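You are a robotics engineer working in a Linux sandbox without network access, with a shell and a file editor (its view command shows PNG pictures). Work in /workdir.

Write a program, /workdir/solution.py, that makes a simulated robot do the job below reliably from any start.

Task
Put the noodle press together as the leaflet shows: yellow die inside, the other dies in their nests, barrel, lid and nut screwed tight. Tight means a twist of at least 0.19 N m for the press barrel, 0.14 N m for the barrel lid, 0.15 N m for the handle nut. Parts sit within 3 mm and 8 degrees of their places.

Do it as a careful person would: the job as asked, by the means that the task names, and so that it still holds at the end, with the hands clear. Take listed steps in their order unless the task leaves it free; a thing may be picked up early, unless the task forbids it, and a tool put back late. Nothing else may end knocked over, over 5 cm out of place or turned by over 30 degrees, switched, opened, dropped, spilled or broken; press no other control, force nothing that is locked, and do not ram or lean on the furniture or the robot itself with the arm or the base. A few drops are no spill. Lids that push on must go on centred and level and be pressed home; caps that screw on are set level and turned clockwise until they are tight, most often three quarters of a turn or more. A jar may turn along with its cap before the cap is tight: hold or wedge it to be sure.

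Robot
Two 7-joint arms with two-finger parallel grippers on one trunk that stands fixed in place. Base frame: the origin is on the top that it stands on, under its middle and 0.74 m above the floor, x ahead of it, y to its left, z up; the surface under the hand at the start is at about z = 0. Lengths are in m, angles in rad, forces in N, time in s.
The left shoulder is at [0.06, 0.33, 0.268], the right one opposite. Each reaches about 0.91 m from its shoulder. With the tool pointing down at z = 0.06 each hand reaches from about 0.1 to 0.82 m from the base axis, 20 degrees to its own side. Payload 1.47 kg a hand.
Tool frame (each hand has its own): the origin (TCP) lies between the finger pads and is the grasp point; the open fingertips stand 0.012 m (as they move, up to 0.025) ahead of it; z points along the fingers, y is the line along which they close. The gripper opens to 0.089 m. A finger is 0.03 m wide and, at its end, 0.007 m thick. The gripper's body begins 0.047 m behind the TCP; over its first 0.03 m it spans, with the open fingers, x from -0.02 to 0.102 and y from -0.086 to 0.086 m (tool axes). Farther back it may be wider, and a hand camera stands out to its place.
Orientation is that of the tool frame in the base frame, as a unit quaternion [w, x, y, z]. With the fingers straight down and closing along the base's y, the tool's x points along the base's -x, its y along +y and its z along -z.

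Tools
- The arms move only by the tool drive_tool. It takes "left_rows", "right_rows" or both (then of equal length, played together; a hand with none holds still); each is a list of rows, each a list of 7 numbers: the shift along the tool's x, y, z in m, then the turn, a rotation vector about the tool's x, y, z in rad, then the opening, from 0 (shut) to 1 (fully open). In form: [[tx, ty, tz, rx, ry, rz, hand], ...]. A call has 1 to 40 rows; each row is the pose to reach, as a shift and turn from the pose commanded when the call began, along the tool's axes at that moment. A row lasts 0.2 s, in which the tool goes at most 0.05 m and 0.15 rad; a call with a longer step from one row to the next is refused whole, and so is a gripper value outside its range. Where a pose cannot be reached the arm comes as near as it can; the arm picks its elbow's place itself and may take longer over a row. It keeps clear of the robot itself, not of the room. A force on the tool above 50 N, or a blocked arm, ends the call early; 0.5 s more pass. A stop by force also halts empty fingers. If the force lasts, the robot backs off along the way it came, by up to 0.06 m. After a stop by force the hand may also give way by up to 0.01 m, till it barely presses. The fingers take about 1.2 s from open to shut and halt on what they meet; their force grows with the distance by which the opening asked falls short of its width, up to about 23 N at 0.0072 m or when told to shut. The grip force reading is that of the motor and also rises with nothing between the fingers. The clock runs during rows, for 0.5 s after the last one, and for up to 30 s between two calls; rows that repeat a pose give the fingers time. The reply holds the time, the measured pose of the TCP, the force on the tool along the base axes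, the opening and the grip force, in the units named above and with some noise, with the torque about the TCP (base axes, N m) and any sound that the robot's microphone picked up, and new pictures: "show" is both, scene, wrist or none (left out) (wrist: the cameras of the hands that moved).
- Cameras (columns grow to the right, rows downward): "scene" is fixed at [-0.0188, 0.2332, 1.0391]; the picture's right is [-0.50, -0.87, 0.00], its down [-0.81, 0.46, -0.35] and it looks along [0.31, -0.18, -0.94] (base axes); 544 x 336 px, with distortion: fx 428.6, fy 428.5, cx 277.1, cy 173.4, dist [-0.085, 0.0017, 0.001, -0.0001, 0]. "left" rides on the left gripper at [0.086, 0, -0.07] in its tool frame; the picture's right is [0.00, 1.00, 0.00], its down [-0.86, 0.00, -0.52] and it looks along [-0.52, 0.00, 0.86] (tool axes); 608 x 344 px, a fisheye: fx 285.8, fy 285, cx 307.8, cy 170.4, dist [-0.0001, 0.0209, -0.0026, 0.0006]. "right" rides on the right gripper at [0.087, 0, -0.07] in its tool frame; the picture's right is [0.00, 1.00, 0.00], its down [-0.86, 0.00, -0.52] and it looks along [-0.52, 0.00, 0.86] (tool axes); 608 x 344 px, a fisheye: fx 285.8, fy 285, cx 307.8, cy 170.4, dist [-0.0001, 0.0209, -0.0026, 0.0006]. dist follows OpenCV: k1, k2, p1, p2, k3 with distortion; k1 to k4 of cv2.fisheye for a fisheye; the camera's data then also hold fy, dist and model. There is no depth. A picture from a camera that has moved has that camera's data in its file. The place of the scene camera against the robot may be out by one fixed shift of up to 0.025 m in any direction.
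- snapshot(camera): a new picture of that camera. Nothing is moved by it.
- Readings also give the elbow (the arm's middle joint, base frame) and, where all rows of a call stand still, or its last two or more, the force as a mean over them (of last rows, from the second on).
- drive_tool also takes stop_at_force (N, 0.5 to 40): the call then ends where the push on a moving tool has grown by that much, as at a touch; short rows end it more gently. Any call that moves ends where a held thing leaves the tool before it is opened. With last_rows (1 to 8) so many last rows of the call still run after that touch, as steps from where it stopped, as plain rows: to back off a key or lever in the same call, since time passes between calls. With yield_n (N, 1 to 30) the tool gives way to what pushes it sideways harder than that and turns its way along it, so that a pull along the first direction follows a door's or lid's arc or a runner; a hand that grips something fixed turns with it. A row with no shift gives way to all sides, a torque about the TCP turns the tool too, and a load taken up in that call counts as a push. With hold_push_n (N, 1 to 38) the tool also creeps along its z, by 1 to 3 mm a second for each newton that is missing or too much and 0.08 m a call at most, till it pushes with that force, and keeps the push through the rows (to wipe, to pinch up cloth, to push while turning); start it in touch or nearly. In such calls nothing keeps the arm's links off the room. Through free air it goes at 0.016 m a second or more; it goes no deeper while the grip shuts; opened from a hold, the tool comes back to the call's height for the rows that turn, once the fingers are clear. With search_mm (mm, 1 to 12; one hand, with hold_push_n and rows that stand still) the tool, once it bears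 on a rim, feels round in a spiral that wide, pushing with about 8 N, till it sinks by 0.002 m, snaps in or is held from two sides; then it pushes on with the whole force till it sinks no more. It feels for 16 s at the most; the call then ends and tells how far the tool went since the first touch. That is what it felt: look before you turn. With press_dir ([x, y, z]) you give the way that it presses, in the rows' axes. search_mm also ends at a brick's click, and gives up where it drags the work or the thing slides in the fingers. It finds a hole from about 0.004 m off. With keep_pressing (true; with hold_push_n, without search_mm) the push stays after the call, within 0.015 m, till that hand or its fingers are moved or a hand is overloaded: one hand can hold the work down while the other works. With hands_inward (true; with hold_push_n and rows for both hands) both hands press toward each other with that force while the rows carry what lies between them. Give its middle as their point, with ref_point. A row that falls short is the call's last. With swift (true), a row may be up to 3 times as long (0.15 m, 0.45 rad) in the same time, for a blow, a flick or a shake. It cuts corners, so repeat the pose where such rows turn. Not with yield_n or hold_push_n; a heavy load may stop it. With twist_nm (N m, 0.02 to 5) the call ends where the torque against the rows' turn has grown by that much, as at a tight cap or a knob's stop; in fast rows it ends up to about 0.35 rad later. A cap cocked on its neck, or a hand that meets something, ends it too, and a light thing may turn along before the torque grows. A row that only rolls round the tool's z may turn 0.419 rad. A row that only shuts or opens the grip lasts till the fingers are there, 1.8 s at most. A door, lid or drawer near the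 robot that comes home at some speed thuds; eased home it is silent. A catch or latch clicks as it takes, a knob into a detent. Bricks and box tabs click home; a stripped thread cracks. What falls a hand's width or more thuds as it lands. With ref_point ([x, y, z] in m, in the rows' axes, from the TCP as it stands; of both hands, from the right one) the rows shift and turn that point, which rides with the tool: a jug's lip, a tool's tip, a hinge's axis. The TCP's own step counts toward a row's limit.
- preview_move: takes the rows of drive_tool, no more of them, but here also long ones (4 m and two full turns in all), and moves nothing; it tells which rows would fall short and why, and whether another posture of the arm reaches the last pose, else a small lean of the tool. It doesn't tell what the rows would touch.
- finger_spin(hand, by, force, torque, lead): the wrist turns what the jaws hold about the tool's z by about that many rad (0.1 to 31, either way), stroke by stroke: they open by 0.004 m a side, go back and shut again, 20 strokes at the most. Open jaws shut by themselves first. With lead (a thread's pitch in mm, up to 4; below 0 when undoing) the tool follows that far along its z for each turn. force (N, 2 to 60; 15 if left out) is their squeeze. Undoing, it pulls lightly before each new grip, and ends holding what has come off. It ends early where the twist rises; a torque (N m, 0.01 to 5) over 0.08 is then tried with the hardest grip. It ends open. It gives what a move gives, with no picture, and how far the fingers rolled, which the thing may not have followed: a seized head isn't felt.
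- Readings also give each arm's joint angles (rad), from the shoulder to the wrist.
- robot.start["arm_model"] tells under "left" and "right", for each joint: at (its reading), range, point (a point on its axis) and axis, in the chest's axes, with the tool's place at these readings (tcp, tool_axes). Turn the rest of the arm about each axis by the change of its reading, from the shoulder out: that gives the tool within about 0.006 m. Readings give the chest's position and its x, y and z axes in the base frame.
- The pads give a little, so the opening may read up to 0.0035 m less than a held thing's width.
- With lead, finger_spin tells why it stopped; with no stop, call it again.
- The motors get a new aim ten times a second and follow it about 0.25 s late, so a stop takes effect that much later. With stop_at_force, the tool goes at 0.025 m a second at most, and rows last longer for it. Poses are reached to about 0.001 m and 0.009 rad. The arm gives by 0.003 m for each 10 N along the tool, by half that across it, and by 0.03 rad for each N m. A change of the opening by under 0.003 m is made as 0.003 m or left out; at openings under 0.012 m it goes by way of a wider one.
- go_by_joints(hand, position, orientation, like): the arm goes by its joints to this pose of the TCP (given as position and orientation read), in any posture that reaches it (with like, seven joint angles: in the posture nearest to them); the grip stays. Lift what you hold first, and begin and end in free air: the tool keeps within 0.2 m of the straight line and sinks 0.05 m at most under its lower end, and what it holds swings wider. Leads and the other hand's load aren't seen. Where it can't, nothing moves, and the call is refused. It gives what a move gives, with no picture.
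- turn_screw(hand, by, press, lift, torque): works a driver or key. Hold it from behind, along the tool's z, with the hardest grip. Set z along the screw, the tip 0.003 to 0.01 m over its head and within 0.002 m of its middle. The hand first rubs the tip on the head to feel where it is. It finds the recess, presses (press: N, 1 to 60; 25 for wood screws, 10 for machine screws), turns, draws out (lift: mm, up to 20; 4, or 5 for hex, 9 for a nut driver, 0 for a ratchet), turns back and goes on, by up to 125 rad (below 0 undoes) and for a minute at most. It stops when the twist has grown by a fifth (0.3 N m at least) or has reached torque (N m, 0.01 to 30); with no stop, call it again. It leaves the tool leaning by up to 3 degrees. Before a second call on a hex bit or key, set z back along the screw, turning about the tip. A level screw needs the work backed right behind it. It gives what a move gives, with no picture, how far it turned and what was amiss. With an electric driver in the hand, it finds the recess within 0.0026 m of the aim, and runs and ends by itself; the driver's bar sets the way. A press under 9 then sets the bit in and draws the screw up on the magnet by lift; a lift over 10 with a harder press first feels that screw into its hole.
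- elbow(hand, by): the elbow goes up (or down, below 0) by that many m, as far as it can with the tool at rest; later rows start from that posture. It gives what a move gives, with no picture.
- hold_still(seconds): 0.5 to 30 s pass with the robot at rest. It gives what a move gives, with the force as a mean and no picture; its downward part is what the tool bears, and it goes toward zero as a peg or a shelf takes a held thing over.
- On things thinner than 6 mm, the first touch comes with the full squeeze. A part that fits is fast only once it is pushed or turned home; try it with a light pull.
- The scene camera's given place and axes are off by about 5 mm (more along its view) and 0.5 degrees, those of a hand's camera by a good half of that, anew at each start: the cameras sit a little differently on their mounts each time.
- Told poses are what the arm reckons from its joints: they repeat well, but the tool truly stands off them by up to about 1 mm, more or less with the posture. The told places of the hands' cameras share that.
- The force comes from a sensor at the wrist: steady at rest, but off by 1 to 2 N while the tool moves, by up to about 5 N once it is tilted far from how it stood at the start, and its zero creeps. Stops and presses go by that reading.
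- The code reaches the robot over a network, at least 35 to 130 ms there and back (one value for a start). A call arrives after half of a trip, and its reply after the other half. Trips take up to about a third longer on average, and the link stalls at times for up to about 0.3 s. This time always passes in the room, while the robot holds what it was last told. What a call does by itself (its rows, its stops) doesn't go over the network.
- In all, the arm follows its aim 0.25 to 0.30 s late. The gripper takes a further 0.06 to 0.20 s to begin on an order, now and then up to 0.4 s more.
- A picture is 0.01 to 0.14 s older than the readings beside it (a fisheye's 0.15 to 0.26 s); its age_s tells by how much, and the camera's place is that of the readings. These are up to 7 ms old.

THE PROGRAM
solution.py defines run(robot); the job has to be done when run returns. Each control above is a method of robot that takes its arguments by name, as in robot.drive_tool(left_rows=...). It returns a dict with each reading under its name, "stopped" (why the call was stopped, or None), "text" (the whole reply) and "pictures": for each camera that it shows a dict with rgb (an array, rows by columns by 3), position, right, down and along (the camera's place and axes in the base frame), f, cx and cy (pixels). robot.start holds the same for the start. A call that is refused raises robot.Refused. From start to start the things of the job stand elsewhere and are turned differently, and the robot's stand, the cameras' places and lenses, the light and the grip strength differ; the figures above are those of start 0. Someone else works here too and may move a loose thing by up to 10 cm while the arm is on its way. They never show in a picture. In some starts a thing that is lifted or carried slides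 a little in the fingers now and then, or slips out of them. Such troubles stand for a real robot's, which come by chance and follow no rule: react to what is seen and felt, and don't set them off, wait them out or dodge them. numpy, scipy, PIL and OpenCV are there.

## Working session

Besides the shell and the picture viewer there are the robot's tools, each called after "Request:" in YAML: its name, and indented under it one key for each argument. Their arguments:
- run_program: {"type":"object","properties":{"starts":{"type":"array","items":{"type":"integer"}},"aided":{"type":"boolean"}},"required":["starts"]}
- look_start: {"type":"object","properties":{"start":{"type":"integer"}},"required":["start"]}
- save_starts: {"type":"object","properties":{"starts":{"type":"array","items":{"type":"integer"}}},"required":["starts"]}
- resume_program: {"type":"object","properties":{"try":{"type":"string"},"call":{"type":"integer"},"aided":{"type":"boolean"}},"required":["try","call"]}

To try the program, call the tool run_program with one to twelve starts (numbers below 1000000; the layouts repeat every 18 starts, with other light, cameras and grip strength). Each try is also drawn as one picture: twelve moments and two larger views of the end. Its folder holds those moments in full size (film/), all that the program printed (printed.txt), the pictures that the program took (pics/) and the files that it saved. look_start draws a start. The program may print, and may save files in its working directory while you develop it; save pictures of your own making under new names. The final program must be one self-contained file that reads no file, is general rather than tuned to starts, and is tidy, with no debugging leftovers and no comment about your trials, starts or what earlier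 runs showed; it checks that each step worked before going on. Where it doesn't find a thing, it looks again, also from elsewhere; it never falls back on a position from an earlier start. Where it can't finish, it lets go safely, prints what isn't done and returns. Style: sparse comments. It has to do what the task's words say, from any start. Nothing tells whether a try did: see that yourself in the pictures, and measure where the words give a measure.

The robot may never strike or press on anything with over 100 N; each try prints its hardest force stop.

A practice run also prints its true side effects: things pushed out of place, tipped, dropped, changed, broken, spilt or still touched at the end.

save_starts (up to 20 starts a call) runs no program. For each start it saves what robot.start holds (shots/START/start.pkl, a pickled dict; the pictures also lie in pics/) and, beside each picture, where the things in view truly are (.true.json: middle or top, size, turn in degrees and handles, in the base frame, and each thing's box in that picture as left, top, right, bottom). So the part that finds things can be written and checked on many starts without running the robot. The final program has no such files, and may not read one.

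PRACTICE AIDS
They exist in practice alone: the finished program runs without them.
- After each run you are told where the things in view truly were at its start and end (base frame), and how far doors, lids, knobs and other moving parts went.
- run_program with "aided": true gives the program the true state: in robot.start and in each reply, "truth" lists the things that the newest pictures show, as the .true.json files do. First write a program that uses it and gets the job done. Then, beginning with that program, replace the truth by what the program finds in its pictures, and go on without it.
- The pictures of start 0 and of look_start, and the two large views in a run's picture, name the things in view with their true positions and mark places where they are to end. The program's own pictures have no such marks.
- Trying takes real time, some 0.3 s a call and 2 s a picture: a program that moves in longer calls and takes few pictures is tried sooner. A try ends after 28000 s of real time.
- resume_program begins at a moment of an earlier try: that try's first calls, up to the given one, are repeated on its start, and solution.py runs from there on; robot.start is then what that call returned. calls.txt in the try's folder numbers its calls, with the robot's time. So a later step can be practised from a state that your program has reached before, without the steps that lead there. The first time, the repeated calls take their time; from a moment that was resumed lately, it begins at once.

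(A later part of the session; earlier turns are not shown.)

```bash
cd /workdir && cat src/c_vision.py src/c_wfind.py
```

```text
# ---------------------------------------------------------------- seeing

FAR = 5.0
WOOD = np.float32([1.21, 1, 0.71])
TO_TONE = np.float32([[1 / 3, 1, 0], [1 / 3, -1, 1], [1 / 3, 0, -1]])


def sample(image, uv):
    flat = np.asarray(uv, np.float32).reshape(-1, 2)
    grid = np.resize(flat, (len(flat) // 1024 + 1, 1024, 2))
    values = cv2.remap(image, grid, None, cv2.INTER_LINEAR, borderMode=cv2.BORDER_CONSTANT)
    return values.reshape(grid.size // 2, -1)[:len(flat)].reshape(uv.shape[:-1] + image.shape[2:])


def edge_field(image, floor):
    """Direction of the colour edges as a doubled angle, of length near 1 where they stand above `floor`."""
    gx, gy = (cv2.Sobel(image, cv2.CV_32F, k, 1 - k, scale=1 / 8) for k in (1, 0))
    xx, yy, xy = (cv2.GaussianBlur((a * b).sum(2), (0, 0), 0.8) for a, b in ((gx, gx), (gy, gy), (gx, gy)))
    return np.dstack([xx - yy, 2 * xy]) / (xx + yy + np.float32(floor) ** 2)[..., None]


def balanced(image, mask):
    """The picture, divided by the colour that the table has in it."""
    pixels = image[mask][::7] + 1
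    tint = WOOD * np.median(pixels)
    for _ in range(2):
        like = norm((np.log(pixels / tint) @ TO_TONE)[:, 1:]) < 0.13
        if like.sum() > 500:
            tint = np.median(pixels[like], 0)
    return image / tint


class View:
    """A picture of a hand's fisheye camera. `mount` corrects the camera's told pose; its views share it."""

    def __init__(self, picture, mount, tool, width, robot_balls):
        self.mount, self.told = mount, pose(*picture["position"])
        self.told[:3, :3] = np.array([picture["right"], picture["down"], picture["along"]]).T
        self.focal, self.centre = np.array([picture["f"], picture["fy"]]), np.array([picture["cx"], picture["cy"]])
        self.bend = np.r_[picture["dist"][::-1], 1]
        image = cv2.GaussianBlur(np.asarray(picture["rgb"], np.float32), (0, 0), 0.6)
        self.range = self.unhidden(image.shape[:2], tool, width, robot_balls)
        self.image = balanced(image, self.range == FAR)
        grain = norm(np.diff(self.image, axis=0))[self.range[1:] == FAR]
        self.floor = max(2.2 * np.median(grain), 0.02)

    @property
    def frame(self):
        return self.told @ self.mount

    @property
    def eye(self):
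        return self.frame[:3, 3]

    def project(self, points):
        local = (points - self.eye) @ self.frame[:3, :3]
        side = np.hypot(local[..., 0], local[..., 1]) + 1e-12
        angle = np.minimum(np.arctan2(side, local[..., 2]), 1.7)
        return local[..., :2] * (angle * np.polyval(self.bend, angle ** 2) / side)[..., None] * self.focal + self.centre

    def unhidden(self, size, tool, width, robot_balls):
        """How far each pixel sees before the lens's rim or the robot is in the way."""
        free = np.full(size, FAR, np.float32)
        for ball in robot_balls[np.argsort(-norm(robot_balls[:, :3] - self.eye))]:
            ray = ball[:3] - self.eye
            if ray @ self.frame[:3, 2] > 0.3 * norm(ray) > 0.4 * ball[3]:
                a = np.cross(ray, (0.01, 0.02, 1))
                a, b = a / norm(a), np.cross(ray, a) / norm(ray) / norm(a)
                rim = ball[:3] + ball[3] * (np.outer(np.cos(turns(16)), a) + np.outer(np.sin(turns(16)), b))
                cv2.fillPoly(free, [self.project(rim).astype(np.int32)], float(norm(ray)))
        margin = 0.001 if self.mount[:3, 3].any() else 0.004
        link = box(12, (500 * width - 4, 500 * width + 55), (-62, 1000 * reach_of_tips(width) - 55))
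        for solid in placed(finger_shape(width) + [link, link.moved(pose(yaw=PI))], tool):
            corners = Solid(solid.frame, solid.half + margin).corners()
            cv2.fillConvexPoly(free, cv2.convexHull(self.project(corners).astype(np.int32)), 0)
        free[:3] = free[-3:] = free[:, :3] = free[:, -3:] = 0
        return free * cv2.circle(np.zeros(size, np.uint8), self.centre.astype(int), int(1.06 * self.focal[0]), 1, -1)

    def sees(self, points):
        return sample(self.range, np.round(self.project(points))) > norm(points - self.eye)


def hidden(solids, points, eye, skin=3e-4):
    """Whether a solid lies between each point and the eye."""
    covered = np.zeros(len(points), bool)
    for solid in solids:
        start = (points - solid.frame[:3, 3]) @ solid.frame[:3, :3]
        ray = (eye - points) @ solid.frame[:3, :3] + 1e-12

        def circle(radius):
            square = (ray[:, :2] ** 2).sum(1)
            middle = -(start[:, :2] * ray[:, :2]).sum(1) / square
            half = np.sqrt(np.maximum(middle ** 2 - ((start[:, :2] ** 2).sum(1) - radius ** 2) / square, 0))
            return middle - half, middle + half

        bounds = np.sort([(sign * (solid.half - skin) - start) / ray for sign in (-1, 1)], 0)
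        if solid.radius:
            bounds[:, :, 0] = bounds[:, :, 1] = circle(solid.radius - skin)
        enter, leave = np.maximum(bounds[0].max(1), 0), np.minimum(bounds[1].min(1), 1)
        if solid.bore:
            inner = circle(solid.bore + skin)
            leave = np.where((inner[0] <= enter) & (leave <= inner[1]), -1, leave)
        covered |= enter < leave
    return covered


def outline(solids, eye, angle):
    """Points and directions along the edges and silhouettes that the eye can see, about `angle` apart."""
    points, directions = [], []
    for solid in solids:
        half, lines, arcs = solid.half, [], []
        spacing = angle * norm(solid.frame[:3, 3] - eye)
        if solid.radius:
            local = carry(inverse(solid.frame), eye[None])[0]
            graze = np.arccos(min(solid.radius / (norm(local[:2]) + 1e-9), 1))
            facing = np.arctan2(local[1], local[0])
            for side in facing + np.array([-graze, graze] if graze else []):
                lines.append((solid.radius * np.array([np.cos(side), np.sin(side), 0]), 2))
            for radius, z in itertools.product({solid.radius, solid.bore} - {0}, (-half[2], half[2])):
                a = facing + turns(int(2 * PI * radius / spacing) + 4)
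                arcs.append((np.c_[radius * np.cos(a), radius * np.sin(a), z + 0 * a], np.c_[-np.sin(a), np.cos(a), 0 * a]))
        else:
            lines = [(np.roll((0, a, b), k) * half, k) for k in range(3) for a in (-1, 1) for b in (-1, 1)]
        for middle, k in lines:
            count = round(2 * half[k] / spacing)
            along = ((np.arange(count) + 0.5) / max(count, 1) * 2 - 1) * half[k]
            arcs.append((middle + np.outer(along, np.eye(3)[k]), np.tile(np.eye(3)[k], (count, 1))))
        points += [carry(solid.frame, p) for p, _ in arcs]
        directions += [d @ solid.frame[:3, :3].T for _, d in arcs]
    points, directions = np.vstack(points), np.vstack(directions)
    seen = ~hidden(solids, points, eye)
    return points[seen], directions[seen]


def trace(view, solids, blockers, pixels=3.0):
    """The visible outline: its points, and their places and normals in the picture."""
    points, directions = outline(solids, view.eye, pixels / view.focal[0])
    seen = view.sees(points) & ~hidden(blockers, points, view.eye)
    points, directions = points[seen], directions[seen]
    uv = view.project(points)
    tangent = view.project(points + 1e-4 * directions) - uv
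    return points, uv, tangent[:, ::-1] * (1, -1) / (norm(tangent)[:, None] + 1e-12)


def levers(view, shape, T, blockers, axes):
    """Places and normals of the outline, and how far it moves along them with a step of the shape or of the camera."""
    points, uv, normals = trace(view, placed(shape, T), blockers)
    pull = np.stack([((view.project(points + 1e-5 * axis) - uv) * normals).sum(1) for axis in np.eye(3)], 1) / 1e-5
    R = view.frame[:3, :3]
    return uv, normals, np.c_[pull @ axes, np.cross(points - T[:3, 3], pull) @ axes, -pull @ R, np.cross(view.eye - points, pull) @ R]


def stepped(T, step, axes):
    return shifted(from_vector(np.r_[0, 0, 0, axes @ step[3:6]]) @ shifted(T, -T[:3, 3]), T[:3, 3] + axes @ step[:3])


def edges_along(view, uv, normals, reach):
    """At every half pixel along each normal: the offset, the slope of the colour, and up to 1 where an edge lies."""
    offsets = np.arange(-2 * reach - 3, 2 * reach + 4) / 2
    along = normals[:, ::-1] * (1, -1)
    profile = sum(sample(view.image, (uv + k * along)[:, None] + offsets[:, None] * normals[:, None]) for k in (-1, 0, 1)) / 3
    slope = norm(profile[:, 2:] - profile[:, :-2])
    before, here, after = slope[:, :-2], slope[:, 1:-1], slope[:, 2:]
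    fine = np.clip(0.25 * (after - before) / np.maximum(2 * here - before - after, 1e-9), -0.25, 0.25)
    return offsets[2:-2] + fine, here, here ** 2 / (here ** 2 + (2 * view.floor) ** 2) * ((here >= before) & (here > after))


def fit(shape, T, views, leeway, blockers=(), axes=np.eye(3), reaches=(3, 2, 1.5), mount=None):
    """Move a shape onto the edges near it in the views; gives its pose and the share of its outline that shows as edges.
    `leeway` is the likely error of its shift and turn along `axes`. Given the views' `mount`, that is corrected too."""
    spread = np.r_[leeway, (0,) * 6 if mount is None else (0.003,) * 3 + (0.006,) * 3] + 1e-9
    total, support = np.zeros(12), 0.0
    for reach in reaches:
        rows = []
        for view in views:
            uv, normals, J = levers(view, shape, T, blockers, axes)
            offsets, slope, edges = edges_along(view, uv, normals, reach)
            best = np.arange(len(uv)), (edges * slope ** 0.25 * np.exp(-(offsets / reach) ** 2)).argmax(1)
            rows.append((J, offsets[best], edges[best]))
        J, offset, weight = map(np.concatenate, zip(*rows))
        if len(J) < 10:
            return T, 0.0
        step = np.zeros(12)
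        for scale in np.linspace(0.7, 0.3, 5) * reach:
            trust = weight / (1 + ((offset - J @ step) / scale) ** 2) ** 2 / 4
            step = np.linalg.solve((J.T * trust) @ J + np.diag(spread ** -2.0), J.T @ (trust * offset) - total / spread ** 2)
        support = np.mean(weight * np.exp(-0.5 * (offset - J @ step) ** 2 / 0.8 ** 2))
        total += step
        T = stepped(T, step, axes)
        if mount is not None:
            mount[:] = mount @ from_vector(step[6:])
    return T, support


SCATTER = np.random.default_rng(0).normal(size=(3000, 6)) * np.linspace(0.2, 1.4, 3000)[:, None]


def hunt(shape, T, views, leeway, blockers, axes, count):
    """The `count` poses, among many within the leeway, that put most of the outline onto edges."""
    steps, hits, moves = SCATTER * leeway, [], []
    for view in views:
        uv, normals, J = levers(view, shape, T, blockers, axes)
        if len(uv):
            edges = cv2.GaussianBlur(np.float32(edges_along(view, uv, normals, 30)[2]), (0, 1), 2)
            moves.append(np.float32(J[:, :6] @ steps.T))
            hits.append(np.take_along_axis(edges, np.clip(2 * moves[-1] + 61.5, 0, 122).astype(int), 1))
    if not hits:
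        return [T]
    merit, moves, poses = np.vstack(hits).mean(0), np.vstack(moves)[::5], []
    for _ in range(count):
        best = merit.argmax()
        poses.append(stepped(T, steps[best], axes))
        merit[np.mean((moves - moves[:, best, None]) ** 2, 0) < 4] = 0
    return poses


def best_fit(shape, guesses, views, leeway, blockers=(), axes=np.eye(3)):
    """Like fit, from the best of the poses round the guesses. The turn about z, which few edges may tell, has a hunt of its own."""
    starts = [start for T in guesses for start in hunt(shape, T, views, leeway, blockers, axes, 1 + 3 // len(guesses))]
    fits = [fit(shape, T, views, leeway, blockers, axes, (3, 2)) for T in starts]
    T = max(fits, key=lambda result: result[1])[0]
    T = hunt(shape, T, views, np.r_[np.zeros(5), leeway[5]], blockers, axes, 1)[0]
    return fit(shape, T, views, leeway, blockers, axes, (2, 1.5))


# ---------------------------------------------------------------- finding things

CELL = 0.0025
ON_TABLE = (0.004, 0.004, 0, 0, 0, 0.1)
ANY_WAY = np.array([0.005, 0.005, 0.006, 0.2, 0.2, 0.15])

# The log of brightness, red / green and green / blue against the table's, each with its spread.
STEEL = (0, 0.7), (-0.13, 0.08), (-0.22, 0.11)
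TONES = {
    "table": ((0, 0.6), (0, 0.07), (0, 0.1)),
    "leaflet": ((0.3, 0.5), (-0.12, 0.1), (-0.2, 0.1)),
    "stand": ((-0.6, 0.6), (0.62, 0.25), (-0.18, 0.15)),
    "green die": ((-0.3, 0.6), (-0.6, 0.25), (0.2, 0.25)),
    "orange die": ((-0.25, 0.6), (0.41, 0.13), (0.4, 0.25)),
    "blue die": ((-0.25, 0.6), (-0.53, 0.2), (-0.7, 0.2)),
    "yellow die": ((-0.15, 0.6), (0.05, 0.12), (0.85, 0.4)),
    "gasket": ((-0.8, 0.6), (0.6, 0.22), (0.03, 0.13)),
    "holder": STEEL, "barrel": STEEL, "plunger": STEEL, "lid": STEEL,
    "buffer ring": ((-1.2, 0.4), (-0.07, 0.1), (-0.14, 0.14)),
    "handle": ((-0.33, 0.4), (0.14, 0.07), (0.14, 0.1)),
    "nut": ((-0.9, 0.4), (-0.12, 0.1), (-0.2, 0.13)),
}


def likeness(image, name):
    middle, spread = np.float32(TONES[name]).T
    return np.exp((np.log((image + 0.1) / 1.1) @ TO_TONE - middle) ** 2 @ (-0.5 / spread ** 2))


def tint(name, T, views, blockers):
    """The share of a thing's outline that has its colour beside it."""
    shares = [np.zeros(5)]
    for view in views:
        _, uv, normals = trace(view, placed(SHAPES[name], T), blockers)
        shares.append(likeness(sample(view.image, uv[:, None] + normals[:, None] * [[-1.5], [1.5]]), name).max(1))
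    return np.concatenate(shares).mean()


def flip(name):
    """The turn that puts a thing upside down in its own place."""
    return pose(z=hull_of(SHAPES[name])[:, 2].max(), roll=PI)


def lying(name, roll=PI / 2):
    """The pose of a thing on its side, with its middle over the origin."""
    T = pose(roll=roll)
    return shifted(T, (0, -T[1, 2] * flip(name)[2, 3] / 2, -carry(T, hull_of(SHAPES[name]))[:, 2].min()))


class Look:
    """How a thing that lies at `rest` shows from above. Its section at `height` repeats after a turn of `period`;
    `variants` are poses that only its whole outline tells apart. `usual` is the score of a plain sighting."""

    def __init__(self, name, height, usual=1.0, period=0.0, variants=(np.eye(4),), rest=np.eye(4), section=None):
        self.name, self.usual, self.height, self.variants, self.rest = name, usual, height, variants, rest
        self.shape = placed(SHAPES[name], rest)
        inside, outside = section or (self.shape, [])
        reach = norm(balls_of(inside + outside)[:, :2]).max() + 0.012 if period else 0.03
        self.yaws = -np.arange(0, period, 0.002 / reach + 0.025) if period else [0.0]
        count = 3 * int(max(reach, 0.03) / CELL) + 16
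        steps = np.arange(-count, count + 1) * CELL / 3
        points = np.dstack(np.meshgrid(steps, steps, height - 0.004)).reshape(-1, 3)
        mask, around = (np.float32(hidden(solids, points, np.array([0, 0, 50.0]))).reshape(len(steps), -1)
                        for solids in (inside, outside))
        if not outside:
            around = cv2.dilate(mask, cv2.getStructuringElement(cv2.MORPH_ELLIPSE, (25, 25))) - mask
        self.masks = np.dstack([mask, around])

    def templates(self, yaw):
        size = len(self.masks)
        turned = cv2.warpAffine(self.masks, cv2.getRotationMatrix2D((size // 2,) * 2, -np.degrees(yaw), 1), (size, size))
        inside, around = cv2.resize(turned, (size // 3,) * 2, interpolation=cv2.INTER_AREA).transpose(2, 0, 1)
        edges = edge_field(np.dstack([inside] * 3), 0.5)
        return inside / inside.sum() - around / around.sum(), edges / norm(edges).sum()


LEAFLET_FOOT = [box(210, (-95, -65), (0, 1))], [box(210, (-110, -95), (0, 1))] + [box(x, (-100, -65), (0, 1)) for x in ((-300, -215), (215, 300))]
EITHER_WAY = pose(), pose(yaw=PI)
LOOKS = [
    Look("leaflet", 0, 0.4, PI, section=LEAFLET_FOOT),
    Look("stand", 0.01, 0.27, PI, EITHER_WAY),
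    *(Look(name, 0.01, 0.4) for name in DIES),
    Look("gasket", 0.018, 0.25, rest=pose(z=0.014)),
    Look("plunger", 0.01, 0.42),
    Look("buffer ring", 0.01, 0.42),
    Look("nut", 0.018, 0.55),
    Look("lid", 0.018, 0.45),
    Look("holder", 0.03, 0.28, variants=[pose(yaw=a) for a in turns(16)[:8]]),
    Look("barrel", 0.03, 0.3, PI, EITHER_WAY, lying("barrel")),
    Look("handle", 0.018, 0.35, PI),
]
FALLEN_LOOKS = [
    Look("gasket", 0.005),
    Look("barrel", 0.08, section=([disc(26, 0, 80, 22)], [])),
    Look("plunger", 0.014, period=2 * PI, rest=lying("plunger", np.radians(99))),
    *(Look(name, lying(name)[2, 3], period=PI, variants=EITHER_WAY, rest=lying(name))
      for name in (*DIES, "holder", "lid", "buffer ring", "handle", "nut")),
]


def sharpness(view, points):
    """How much of the picture a level patch at each point takes."""
    ray = view.eye - points
    return view.sees(points) * np.maximum(ray[..., 2], 0) / norm(ray) ** 3


def best_views(views, point, count=4):
    around = point + 0.02 * np.array([(1, 0, 0), (0, 1, 0), (-1, 0, 0), (0, -1, 0), (0, 0, 0)])
    merits = np.array([sharpness(view, around).mean() for view in views])
    return [views[k] for k in np.argsort(-merits)[:count] if merits[k] > 0.2 * merits.max()]


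def printed(T, views):
    """Near 1 where the views agree on print in the plane of a leaflet at T."""
    face = carry(T @ BOARD, np.dstack(np.meshgrid(np.arange(-0.2, 0.2, 0.004), np.arange(0.01, 0.29, 0.004), 0.0)))
    marks = []
    for view in views:
        grey = sample(view.image, view.project(face)).mean(2)
        mark = cv2.GaussianBlur(grey, (0, 0), 1.5) - cv2.GaussianBlur(grey, (0, 0), 5)
        marks.append(mark * cv2.erode(np.uint8(view.sees(face)), np.ones((9, 9))))
    return np.clip(np.mean(np.sum(marks, 0) ** 2 - np.sum(np.square(marks), 0)) / 0.03, 0, 1)


def free_fit(name, T, views, blockers):
    """A score for a part that lies near T in any attitude, either way up, and its pose."""
    half, found = pose(z=flip(name)[2, 3] / 2), []
    for over in (pose(), pose(roll=PI))[:1 + (name in ("holder", "barrel", "lid"))]:
        middle = T @ half @ over
        for scale in (1, 0.5):
            middle, support = best_fit(placed(SHAPES[name], inverse(half)), [middle], views, scale * ANY_WAY, blockers)
        found.append((support * np.sqrt(tint(name, middle @ inverse(half), views, blockers)), middle @ inverse(half)))
    return max(found, key=lambda result: result[0])


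class Plan:
    """The views, laid onto level planes round a centre."""

    def __init__(self, views, centre, half):
        self.views, self.height, self.layer = views, None, None
        self.grid = np.dstack(np.meshgrid(*(np.arange(c - h, c + h, CELL) for c, h in zip(centre, half)), 0.0))

    def lay(self, height, names):
        """At this height: how well each place is seen, how like each named thing it is, and its edges."""
        points, total, edges, likenesses = self.grid + (0, 0, height), 0.1, 0, dict.fromkeys(names, 0)
        for view in self.views:
            merit = cv2.erode(np.float32(sharpness(view, points)), np.ones((3, 3)))
            image = sample(view.image, view.project(points))
            total += merit
            edges += merit[..., None] * edge_field(image, view.floor * np.sqrt(merit + 1) * CELL * view.focal[0])
            for name in likenesses:
                likenesses[name] += merit * likeness(image, name)
        return 1 - 0.1 / total, {name: like / total for name, like in likenesses.items()}, edges / total[..., None]

    def proposals(self, look, layer, base=0.0):
        """Rows of merit, how well the colour stands out, yaw, x, y and z, and the share of table round it; the best first."""
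        seen, likenesses, edges = layer
        best = np.full((3,) + seen.shape, -1.0, np.float32)
        for yaw in look.yaws:
            patch, rim = look.templates(yaw)
            colour, *lines = (cv2.filter2D(image, -1, template, borderType=cv2.BORDER_CONSTANT) for image, template
                              in ((likenesses[look.name], patch), (edges[..., 0], rim[..., 0]), (edges[..., 1], rim[..., 1])))
            merit = colour + sum(lines)
            better = merit > best[0]
            best[0][better], best[1][better], best[2][better] = merit[better], colour[better], yaw
        window = (len(look.masks) // 3 + 12,) * 2
        table = cv2.blur(likenesses["table"], window) / (cv2.blur(seen, window) + 1e-6)
        peaks = (best[0] == cv2.dilate(best[0], np.ones((13, 13)))) & (best[1] > 0.04)
        found = np.c_[best[:, peaks].T, self.grid[peaks] + (0, 0, base), table[peaks]]
        return found[np.argsort(-found[:, 0])]

    def find(self, names, taken):
        """The poses of those of the named things that plainly lie on the table as laid out; no two share a place."""
        places, best = [], {}
        looks = sorted((look for look in LOOKS if look.name in names), key=lambda look: look.height)
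        for height, group in itertools.groupby(looks, lambda look: look.height):
            group = list(group)
            layer = self.lay(height, ["table"] + [look.name for look in group])
            for look in group:
                found = self.proposals(look, layer)
                free = (distance(taken, found[:, 3:6] + (0, 0, 0.005)) > 0.008) & ((found[:, 6] > 0.33) | (look.name == "leaflet"))
                for _, colour, yaw, x, y, _, _ in found[free][:4]:
                    views = best_views(self.views, np.array([x, y, height]))
                    if not views:
                        continue
                    T, support = best_fit(look.shape, [pose(x, y, 0, yaw) @ variant for variant in look.variants], views, ON_TABLE, taken)
                    if look.name == "leaflet":
                        support *= printed(T, self.views)
                    places.append(T[:3, 3])
                    key = names.index(look.name), np.argmax(norm(places - T[:3, 3]) < 0.035)
                    sighting = support * np.sqrt(colour) / look.usual, T @ look.rest
                    best[key] = max(sighting, best.get(key, sighting), key=lambda s: s[0])
        scores = np.zeros((len(names), len(places)))
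        for key, (score, _) in best.items():
            scores[key] = score * (score > 0.55)
        return {names[i]: best[i, j][1] for i, j in zip(*linear_sum_assignment(-scores)) if scores[i, j]}

    def fallen(self, name, bearers, bounds, bases):
        """Scored poses of a part that may lie in any way, on the table or on the solids `bearers` at the heights `bases`."""
        guesses, found, taken = [], [], bearers + bounds
        for look, base in itertools.product([look for look in LOOKS + FALLEN_LOOKS if look.name == name], bases):
            rows = self.proposals(look, self.lay(base + look.height, ["table", name]), base)
            borne = distance(bearers, rows[:, 3:6]) < 0.035 if base else True
            clear = distance(taken, rows[:, 3:6] + (0, 0, look.height + 0.004)) > 0.002
            guesses += [(merit, pose(x, y, z, yaw), look) for merit, _, yaw, x, y, z, _ in rows[borne & clear][:2]]
        for _, T, look in sorted(guesses, key=lambda guess: -guess[0])[:8]:
            views = best_views(self.views, T[:3, 3] + (0, 0, look.height))
            if views:
                T = best_fit(look.shape, [T @ variant for variant in look.variants], views, ON_TABLE, taken)[0]
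                score, T = free_fit(name, T @ look.rest, views, taken)
                hull = carry(T, hull_of(SHAPES[name]))
                if np.minimum(distance(bearers, hull), hull[:, 2]).min() < 0.012 and distance(bounds, hull).min() > -0.004:
                    found.append((score, T))
        return sorted(found, key=lambda result: -result[0])
```

```bash
cd /workdir && cat src/d_rig.py src/e_scene.py
```

```text
# ---------------------------------------------------------------- moving

class Slipped(Trouble):
    """What the hand held has left it."""


class NoWay(Trouble):
    """No free way was found; nothing has moved."""


class Refusal(Trouble):
    """The robot turned a call down."""


TRAVEL_HEIGHT, SELF_ROOM = 0.15, 0.028


class Spot:
    """A pose for one hand. `way` has the postures there and at `back` from it, between which the hand goes straight;
    `park` is the posture in which the other arm is to wait."""

    def __init__(self, hand, goal, back, way, park, cost, index):
        self.hand, self.goal, self.back, self.way, self.park, self.cost, self.index = hand, goal, back, way, park, cost, index


class Rig:
    """The robot, what is known of the things round it, and collision-free moves among them."""

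    def __init__(self, robot):
        self.robot, self.state = robot, robot.start
        chest = np.array(self.state["chest position"])
        self.arms = {hand: Arm(self.state["arm_model"][hand], chest) for hand in HANDS}
        self.parks = {hand: self.joints(hand)[None] for hand in HANDS}
        self.mounts = {hand: np.eye(4) for hand in HANDS}
        self.aim = {hand: self.tool(hand) for hand in HANDS}
        self.opening = {hand: self.width(hand) for hand in HANDS}
        self.held, self.way_out = dict.fromkeys(HANDS), dict.fromkeys(HANDS)
        self.things, self.walls = {}, []
        self.attempt = 0

    def tool(self, hand):
        T = pose(*self.state[hand + "_position"])
        T[:3, :3] = Rotation.from_quat(np.roll(self.state[hand + "_orientation"], -1)).as_matrix()
        return T

    def joints(self, hand):
        return np.array(self.state[hand + "_joint angles"])

    def width(self, hand):
        return min(self.state[hand + "_grip_width"], MAX_WIDTH)

    def solids(self, ignore=()):
        return [s for name, T in self.things.items() if name not in ignore for s in placed(SHAPES[name], T)]

    def load(self, hand):
        return load_of(self.width(hand), *self.held[hand] or ())

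    def body(self, hand, q=None, load=None):
        """Spheres of an arm, for the other one to keep off; the fingers may come close."""
        q, load = self.joints(hand) if q is None else q, self.load(hand) if load is None else load
        load = load - np.outer(load[:, 2] > -0.035, (0, 0, 0, SELF_ROOM))
        return np.concatenate(self.arms[hand].balls(np.atleast_2d(q), load), 1).reshape(-1, 4)

    def view(self, hand):
        """The hand's picture in the last reply."""
        own, far = (self.arms[h].balls(self.joints(h)[None], hand_balls(self.width(h))) for h in (hand, other(hand)))
        balls = np.vstack([np.concatenate(own[:2] + far, 1)[0], MAST, *(arm.column for arm in self.arms.values())])
        return View(self.state["pictures"][hand], self.mounts[hand], self.tool(hand), self.width(hand), balls)

    def look(self, hand):
        self.drive(hand, np.zeros((1, 6)), show="wrist")
        return self.view(hand)

    def clearance(self, hand, q, load, solids, others):
        """The least room between this arm and the table, the solids, the other spheres and itself."""
        upper, fore, end = self.arms[hand].balls(q, load)
        balls = np.concatenate([upper, fore, end], 1)
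        table = balls[..., 2] + np.where(balls[..., 3] < 0.013, 0.02, -0.004)
        gap = (np.minimum(distance(solids + self.walls, balls[..., :3]), table) - balls[..., 3]).min(1)
        moving = balls[:, upper.shape[1]:]
        own = np.min([ball_gap(end, upper), ball_gap(end[:, 5:], fore[:, :-2]), ball_gap(moving, self.arms[hand].column),
                      ball_gap(moving, self.arms[other(hand)].column), ball_gap(balls, others), ball_gap(balls, MAST) + 0.02], 0)
        return np.minimum(gap, 2 * (own - SELF_ROOM))

    def spots(self, hand, goals, back, load, ignore=(), costs=0.0, others=None, sweep=0.0):
        """The goals that this hand can reach along -back, and roll on from by `sweep`, with nothing in the way; the best first."""
        arm, goals = self.arms[hand], np.array(goals)
        backs = np.broadcast_to(back, (len(goals), 3))
        park = self.park_for(other(hand), goals[:, :3, 3].mean(0)) if others is None else None
        others = self.body(other(hand), park) if others is None else others
        solids = self.solids(ignore)
        costs = costs + 0.5 * self.attempt * arm.random.random(len(goals))
        tries = 5 + min(300 // len(goals), 80)
        q, there = arm.postures(goals, tries)
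        index = np.repeat(np.arange(len(goals)), tries)
        room, slack, first = np.full(len(q), np.inf), np.full(len(q), np.inf), q
        for share in np.linspace(0, 1, 4):
            keep = there & (room > 0) & (np.minimum(slack, arm.slack(q)) > 0.1)
            q, first, index, room, slack = q[keep], first[keep], index[keep], room[keep], slack[keep]
            if not len(q):
                return []
            q, there = arm.follow(shifted(goals[index], share * backs[index]), q, 6)
            for roll in np.linspace(0, sweep, 5) if sweep and not share else [0]:
                rolled = q + np.r_[np.zeros(6), roll * arm.roll_sense]
                slack = np.minimum(slack, arm.slack(rolled))
                room = np.minimum(room, self.clearance(hand, rolled, load, solids, others))
        cost = (costs[index] + 3 * np.exp(-room / 0.004) + np.exp(-room / 0.02) + 2 * np.exp(-slack / 0.2)
                + 0.15 * q[:, 2] ** 2 + 0.25 * q[:, 4] ** 2 + 0.5 * np.maximum(1.2 - q[:, 3], 0))
        return [Spot(hand, goals[index[k]], backs[index[k]], np.array([first[k], q[k]]), park, cost[k], index[k])
                for k in np.argsort(cost) if there[k] and room[k] > 0 and slack[k] > 0.1]

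    def route(self, hand, goal):
        """Postures from here to the goal posture, with free straight joint moves between them."""
        arm, load, others = self.arms[hand], self.load(hand), self.body(other(hand))
        solids = self.solids()
        ends = np.array([self.joints(hand), goal])
        tools = arm.forward(ends)[0]
        end_room = self.clearance(hand, ends, load, solids, others)

        def lowest(T):
            return (carry(T, load[:, :3])[..., 2] - load[:, 3]).min(1)

        def free(q):
            T = arm.forward(q)[0]
            away = T[:, None, :3, 3] - tools[:, :3, 3]
            needed = np.minimum((end_room + 0.3 * norm(away)).min(1), room) - 0.002
            height = np.minimum((lowest(tools) + norm(away[..., :2])).min(1), TRAVEL_HEIGHT) - 0.01
            return (self.clearance(hand, q, load, solids, others) > needed) & (lowest(T) > height)

        def joined(a, b):
            return free(np.linspace(a, b, int(np.abs((a - b) * (1, 1, 1, 1, 0.6, 0.6, 0.3)).max() / 0.03) + 2)).all()

        nodes = ends
        for count, room in ((0, 0.035), (40, 0.035), (60, 0.018), (150, 0.012)):
            nodes = np.vstack([nodes, arm.waypoints(ends, count)])
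            path = shortest_path(nodes[free(nodes) | (np.arange(len(nodes)) < 2)], joined)
            if path:
                return path
        raise NoWay(f"no free way for the {hand} arm")

    def call(self, method, **arguments):
        try:
            self.state = getattr(self.robot, method)(**arguments)
        except self.robot.Refused as refusal:
            raise Refusal(str(refusal)) from refusal
        for hand in HANDS:
            if self.held[hand] and self.width(hand) < self.opening[hand] + 0.002:
                name, self.held[hand] = self.held[hand][0], None
                self.aim[hand] = self.tool(hand)
                self.things[name] = pose(*self.aim[hand][:2, 3])
                raise Slipped(f"the {name} slipped out")
        return self.state["stopped"]

    def travel(self, hand, goal):
        """Go to a posture through free air, in legs short enough to stay on the planned way."""
        self.withdraw(hand)
        path = self.route(hand, goal)
        for a, b in zip(path, path[1:]):
            legs = int(np.ceil(np.abs((a - b) * (1, 1, 1, 1, 0.7, 0.7, 0.2)).max() / 0.7 - 0.01))
            for q in np.linspace(a, b, legs + 1)[1:]:
                stopped = self.leg(hand, q)
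                planned, reached = self.arms[hand].forward(np.array([q, self.joints(hand)]))[1]
                if stopped or norm(planned - reached).max() > 0.06:
                    raise Trouble(f"the {hand} arm left its way ({stopped})")

    def leg(self, hand, q):
        way = self.arms[hand].forward(np.linspace(self.joints(hand), q, 41)[1:])[0]
        quaternion = np.roll(Rotation.from_matrix(way[-1, :3, :3]).as_quat(), 1)
        try:
            stopped = self.call("go_by_joints", hand=hand, position=way[-1, :3, 3].tolist(),
                                orientation=quaternion.tolist(), like=q.tolist())
        except Refusal:
            # Joint moves keep wider of the robot than rows do.
            for part in (way[:20], way[20:]):
                stopped = self.drive(hand, [to_vector(T) for T in inverse(self.aim[hand]) @ part])
                if stopped:
                    break
            return stopped
        self.aim[hand] = self.tool(hand) if stopped else way[-1]
        return stopped

    def drive(self, hand, steps, **options):
        """Play (shift, turn) steps, given from the commanded pose."""
        rows = [[*map(float, step), self.opening[hand] / MAX_WIDTH] for step in steps]
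        stopped = self.call("drive_tool", **{hand + "_rows": rows}, **options)
        astray = stopped or "hold_push_n" in options
        self.aim[hand] = self.tool(hand) if astray else self.aim[hand] @ from_vector(steps[-1])
        return stopped

    def line(self, hand, goal, step=0.03, touch=None):
        """Go straight to the goal; with `touch` (N), tell whether a touch ended the move."""
        options = {"stop_at_force": touch} if touch else {}
        for allowed in (1, 2):
            move = to_vector(inverse(self.aim[hand]) @ goal)
            count = min(int(max(norm(move[:3]) / step, norm(move[3:]) / 0.12)) + 1, 40)
            stopped = self.drive(hand, np.linspace(0, 1, count + 1)[1:, None] * move, **options)
            if stopped and not touch:
                break
            miss = to_vector(inverse(self.tool(hand)) @ goal)
            if stopped or norm(miss[:3]) < 0.002 * allowed and norm(miss[3:]) < 0.02 * allowed:
                return bool(stopped)
            self.aim[hand] = self.tool(hand)
        raise Trouble(f"the {hand} hand fell short ({stopped})")

    def jaws(self, hand, width):
        self.opening[hand] = float(np.clip(width, 0, MAX_WIDTH))
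        self.drive(hand, np.zeros((1, 6)))
        return self.width(hand)

    def go(self, spot):
        hand, idle = spot.hand, other(spot.hand)
        self.withdraw(hand)
        parked = np.abs(self.parks[idle] - self.joints(idle))[:, :6].max(1).min() < 0.15
        if spot.park is not None and not (parked and ball_gap(self.body(hand, spot.way), self.body(idle)) > 0.09):
            try:
                self.park(idle, spot.park)
            except NoWay:
                self.park(hand)
                self.park(idle, spot.park)
        self.travel(hand, spot.way[1])
        self.way_out[hand] = spot.goal[:3, 3] + spot.back

    def withdraw(self, hand):
        """Back straight out to where the last approach began."""
        point, self.way_out[hand] = self.way_out[hand], None
        if point is not None and norm(point - self.aim[hand][:3, 3]) > 0.003:
            self.line(hand, shifted(self.aim[hand], point - self.aim[hand][:3, 3]))

    def choose_parks(self):
        """Each arm waits folded, out to its own side and off the wall."""
        for hand, arm in self.arms.items():
            bearings = np.radians([77, 95, 115, 135, 155, 172]) * np.sign(arm.base[1])
            q = np.vstack([arm.folded(bearings, radius, 0.38, 0) for radius in (0.3, 0.45)])
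            room = self.clearance(hand, q, hand_balls(MAX_WIDTH), self.solids(), MAST)
            self.parks[hand] = q[room >= min(room.max(), 0.04)]

    def park_for(self, hand, point):
        """The first waiting posture that keeps well off the air over a point."""
        air = np.array([(*point[:2], z, 0) for z in np.arange(0.1, 0.6, 0.05)])
        gaps = ball_gap(np.concatenate(self.arms[hand].balls(self.parks[hand], self.load(hand)), 1), air)
        return self.parks[hand][np.argmax(np.minimum(gaps, 0.2))]

    def park(self, hand, posture=None):
        """Go to this waiting posture, or else to the one with the most room."""
        if posture is None:
            room = self.clearance(hand, self.parks[hand], self.load(hand), [], self.body(other(hand)))
            posture = self.parks[hand][np.argmax(np.minimum(room, 0.1))]
        if np.abs(self.joints(hand) - posture)[:6].max() > 0.15:
            self.travel(hand, posture)


def other(hand):
    return HANDS[hand == "left"]


def shortest_path(stops, joined):
    """From the first of the postures to the second, over pairs that are `joined`; that is tried only when needed."""
    length = norm((stops[:, None] - stops) * (1, 1, 0.7, 0.7, 0.5, 0.5, 0.2)) + 0.1
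    if len(stops) > 20:
        length = length ** 2
    tried = set()
    for _ in range(200):
        before = dijkstra(length, indices=0, return_predecessors=True)[1]
        if before[1] < 0:
            break
        path = [1]
        while path[0]:
            path.insert(0, before[path[0]])
        for a, b in set(zip(path, path[1:])) - tried:
            if not joined(stops[a], stops[b]):
                length[a, b] = length[b, a] = np.inf
                break
            tried.add((a, b))
        else:
            for k in range(len(path) - 2, 0, -1):
                if joined(stops[path[k - 1]], stops[path[k + 1]]):
                    del path[k]
            return list(stops[path])
    return None


def load_of(width, name=None, grip=None):
    """Spheres of a hand and of the thing that it holds at the pose `grip`."""
    return np.vstack([hand_balls(width)] + ([balls_of(placed(SHAPES[name], grip))] if name else []))


# ---------------------------------------------------------------- knowing where things are

WHOLE_TABLE = (0.33, 0), (0.6, 0.9)


class Scene(Rig):
    """A rig that looks for the things and keeps track of them."""

    def __init__(self, robot):
        super().__init__(robot)
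        self.press, self.handled, self.spread = ["stand"], set(), None

    def find(self, names, views, region=WHOLE_TABLE):
        """Note where the named things are in these views; gives those not seen."""
        beneath = ["rest"] * ("gasket" in names)
        looks = [look for look in LOOKS + HANDLED_LOOKS if look.name in names and (look in LOOKS or look.name in self.handled)]
        found = Plan(views, looks, *region).find(names, self.solids(names + beneath) + self.walls)
        self.things.update(found)
        if "gasket" in found and found["gasket"][2, 3] > 0.01:
            x, y = found["gasket"][:2, 3]
            rest = best_fit(SHAPES["rest"], [pose(x, y, 0, yaw) for yaw in turns(32)[:16]], best_views(views, np.array([x, y, 0.01])),
                            ON_TABLE, self.solids(["rest"]))[0]
            self.things.update(rest=rest, gasket=aligned(found["gasket"], rest, 0))
        return [name for name in names if name not in found]

    def views_from(self, stations, hands=HANDS):
        """A picture from each station that an arm can reach; a station is a list of tool poses, any of which will do."""
        best = {}
        for hand in hands:
            for spot in self.spots(hand, np.concatenate(stations), np.zeros(3), self.load(hand)):
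                station = spot.index // len(stations[0])
                best[station] = min(spot, best.get(station, spot), key=lambda s: s.cost)
        views = []
        for hand in hands:
            for station in sorted(k for k in best if best[k].hand == hand):
                try:
                    self.go(best[station])
                    views.append(self.look(hand))
                except Trouble as trouble:
                    print("a viewpoint was left out:", trouble)
        return views

    def views_round(self, point, heights, hands=HANDS):
        """Pictures of one place, from as many sides as there are heights."""
        return self.views_from([[downward((*point[:2], z), side + turn) for turn in (0, -0.4, 0.4)]
                                for side, z in zip(turns(len(heights)), heights)], hands)

    def views_of_table(self, rows):
        """Pictures from rows (distance before the leaflet, places along the table, heading, lean)."""
        return self.views_from([[self.things["leaflet"] @ downward((along, -before - shift, 0.33), heading, lean) for shift in (0, -0.05, 0.05)]
                                for before, places, heading, lean in rows for along in places])

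    def note_wall(self, views):
        """The leaflet stands with its back to the wall."""
        self.walls = []
        if self.find(["leaflet"], views):
            return False
        self.walls = placed(BEHIND_LEAFLET, self.things["leaflet"])
        self.choose_parks()
        return True

    def find_wall(self):
        """Until the wall is known, the hands only rise, draw in and turn on the spot."""
        views = [self.view(hand) for hand in HANDS]
        for turn in (0, 0.7, -1.4):
            for hand in HANDS:
                self.jaws(hand, 0)
                tool = self.aim[hand]
                inward = self.arms[hand].base - tool[:2, 3]
                shift = np.r_[inward * max(1 - 0.36 / norm(inward), 0), max(0.36 - tool[2, 3], 0)]
                self.line(hand, shifted(tool, shift) @ pose(yaw=turn))
                views.append(self.look(hand))
            if self.note_wall(views):
                return views
        raise Trouble("the leaflet is not to be seen")

    def calibrate(self):
        """Correct each camera's mount from pictures of the stand; gives those pictures."""
        views = []
        for hand in HANDS[::-1]:
            own = self.views_round(self.things["stand"][:3, 3], (0.18, 0.25, 0.18, 0.25), [hand])
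            if len(own) > 1:
                fit(SHAPES["stand"], self.things["stand"], own, (0.01, 0.01, 0.0005, 0.002, 0.002, 0.05),
                    reaches=(8, 5, 3, 2, 1.5), mount=self.mounts[hand])
            views += own
        if views:
            self.things["stand"] = fit(SHAPES["stand"], self.things["stand"], views, ON_TABLE)[0]
        return views

    def sweeps(self):
        """Pictures of the whole table, then of its borders."""
        places = np.array([-0.42, -0.14, 0.14, 0.42])
        yield self.views_of_table([(0.3, places, 0, 0.35), (0.3, places[::-1], PI, 0.35), (0.3, (-0.2, 0.2), -PI / 2, 0.2)])
        yield self.views_of_table([(0.15, 1.4 * places, PI / 2, 0.3), (0.5, 1.4 * places[::-1], -PI / 2, 0.4), (0.7, places, 0, 0.4)])

    def survey(self, names):
        views = self.find_wall()
        for more in self.sweeps():
            views += more
            if "stand" not in self.things and not self.find(["stand"], views):
                views += self.calibrate()
                self.things["leaflet"] = fit(SHAPES["leaflet"], self.things["leaflet"], views, ON_TABLE)[0]
            if "stand" in self.things and not self.find([name for name in names if name not in self.things], views):
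                break
        if "stand" not in self.things:
            raise Trouble("the stand is not to be seen")
        self.spread = Delaunay([T[:2, 3] for T in self.things.values()] + [arm.base for arm in self.arms.values()])

    def loose(self):
        return [name for name in self.things if name not in ("leaflet", "rest", *self.press)]

    def find_near(self, name, views):
        """Whether the views show a thing round where it was; its neighbours may have moved too."""
        last = self.things[name][:2, 3]
        near = {other for other in self.loose() if norm(self.things[other][:2, 3] - last) < 0.2}
        return name not in self.find(sorted(near | {name}), views, (last, (0.3, 0.3)))

    def find_anywhere(self, name):
        views = []
        for more in self.sweeps():
            views += more
            if name not in self.find(sorted({name, *self.loose()}), views):
                return
        raise Trouble(f"the {name} is not to be seen")

    def find_press(self):
        """Find the stand anew, and with it what has been built on it."""
        before = self.things["stand"]
        views = self.views_round(before[:3, 3], (0.33,) * 4)
        built = {name: self.things.pop(name) for name in self.press[1:]}
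        try:
            if not self.find_near("stand", views):
                self.find_anywhere("stand")
        finally:
            self.things.update({name: self.things["stand"] @ inverse(before) @ T for name, T in built.items()})

    def free_places(self, name, near, radius):
        """Points on the table with room for a thing, the nearest first."""
        points = np.dstack(np.meshgrid(np.arange(0.16, 0.6, 0.03), np.arange(-0.6, 0.6, 0.03), 0.005)).reshape(-1, 3)
        room = distance(self.solids([name]) + self.walls, points) - radius
        reach = np.min([norm(points[:, :2] - arm.base) for arm in self.arms.values()], 0)
        cost = norm(points - near) + 0.4 * np.exp(-room / 0.04) + 2 * np.maximum(0.33 - reach, 0)
        usable = (room > 0.02) & (reach > 0.22) & (self.spread.find_simplex(points[:, :2]) >= 0)
        places = []
        for point in points[usable][np.argsort(cost[usable])]:
            if all(norm(point[:2] - place) > 0.08 for place in places):
                places.append(point[:2])
        return places
```

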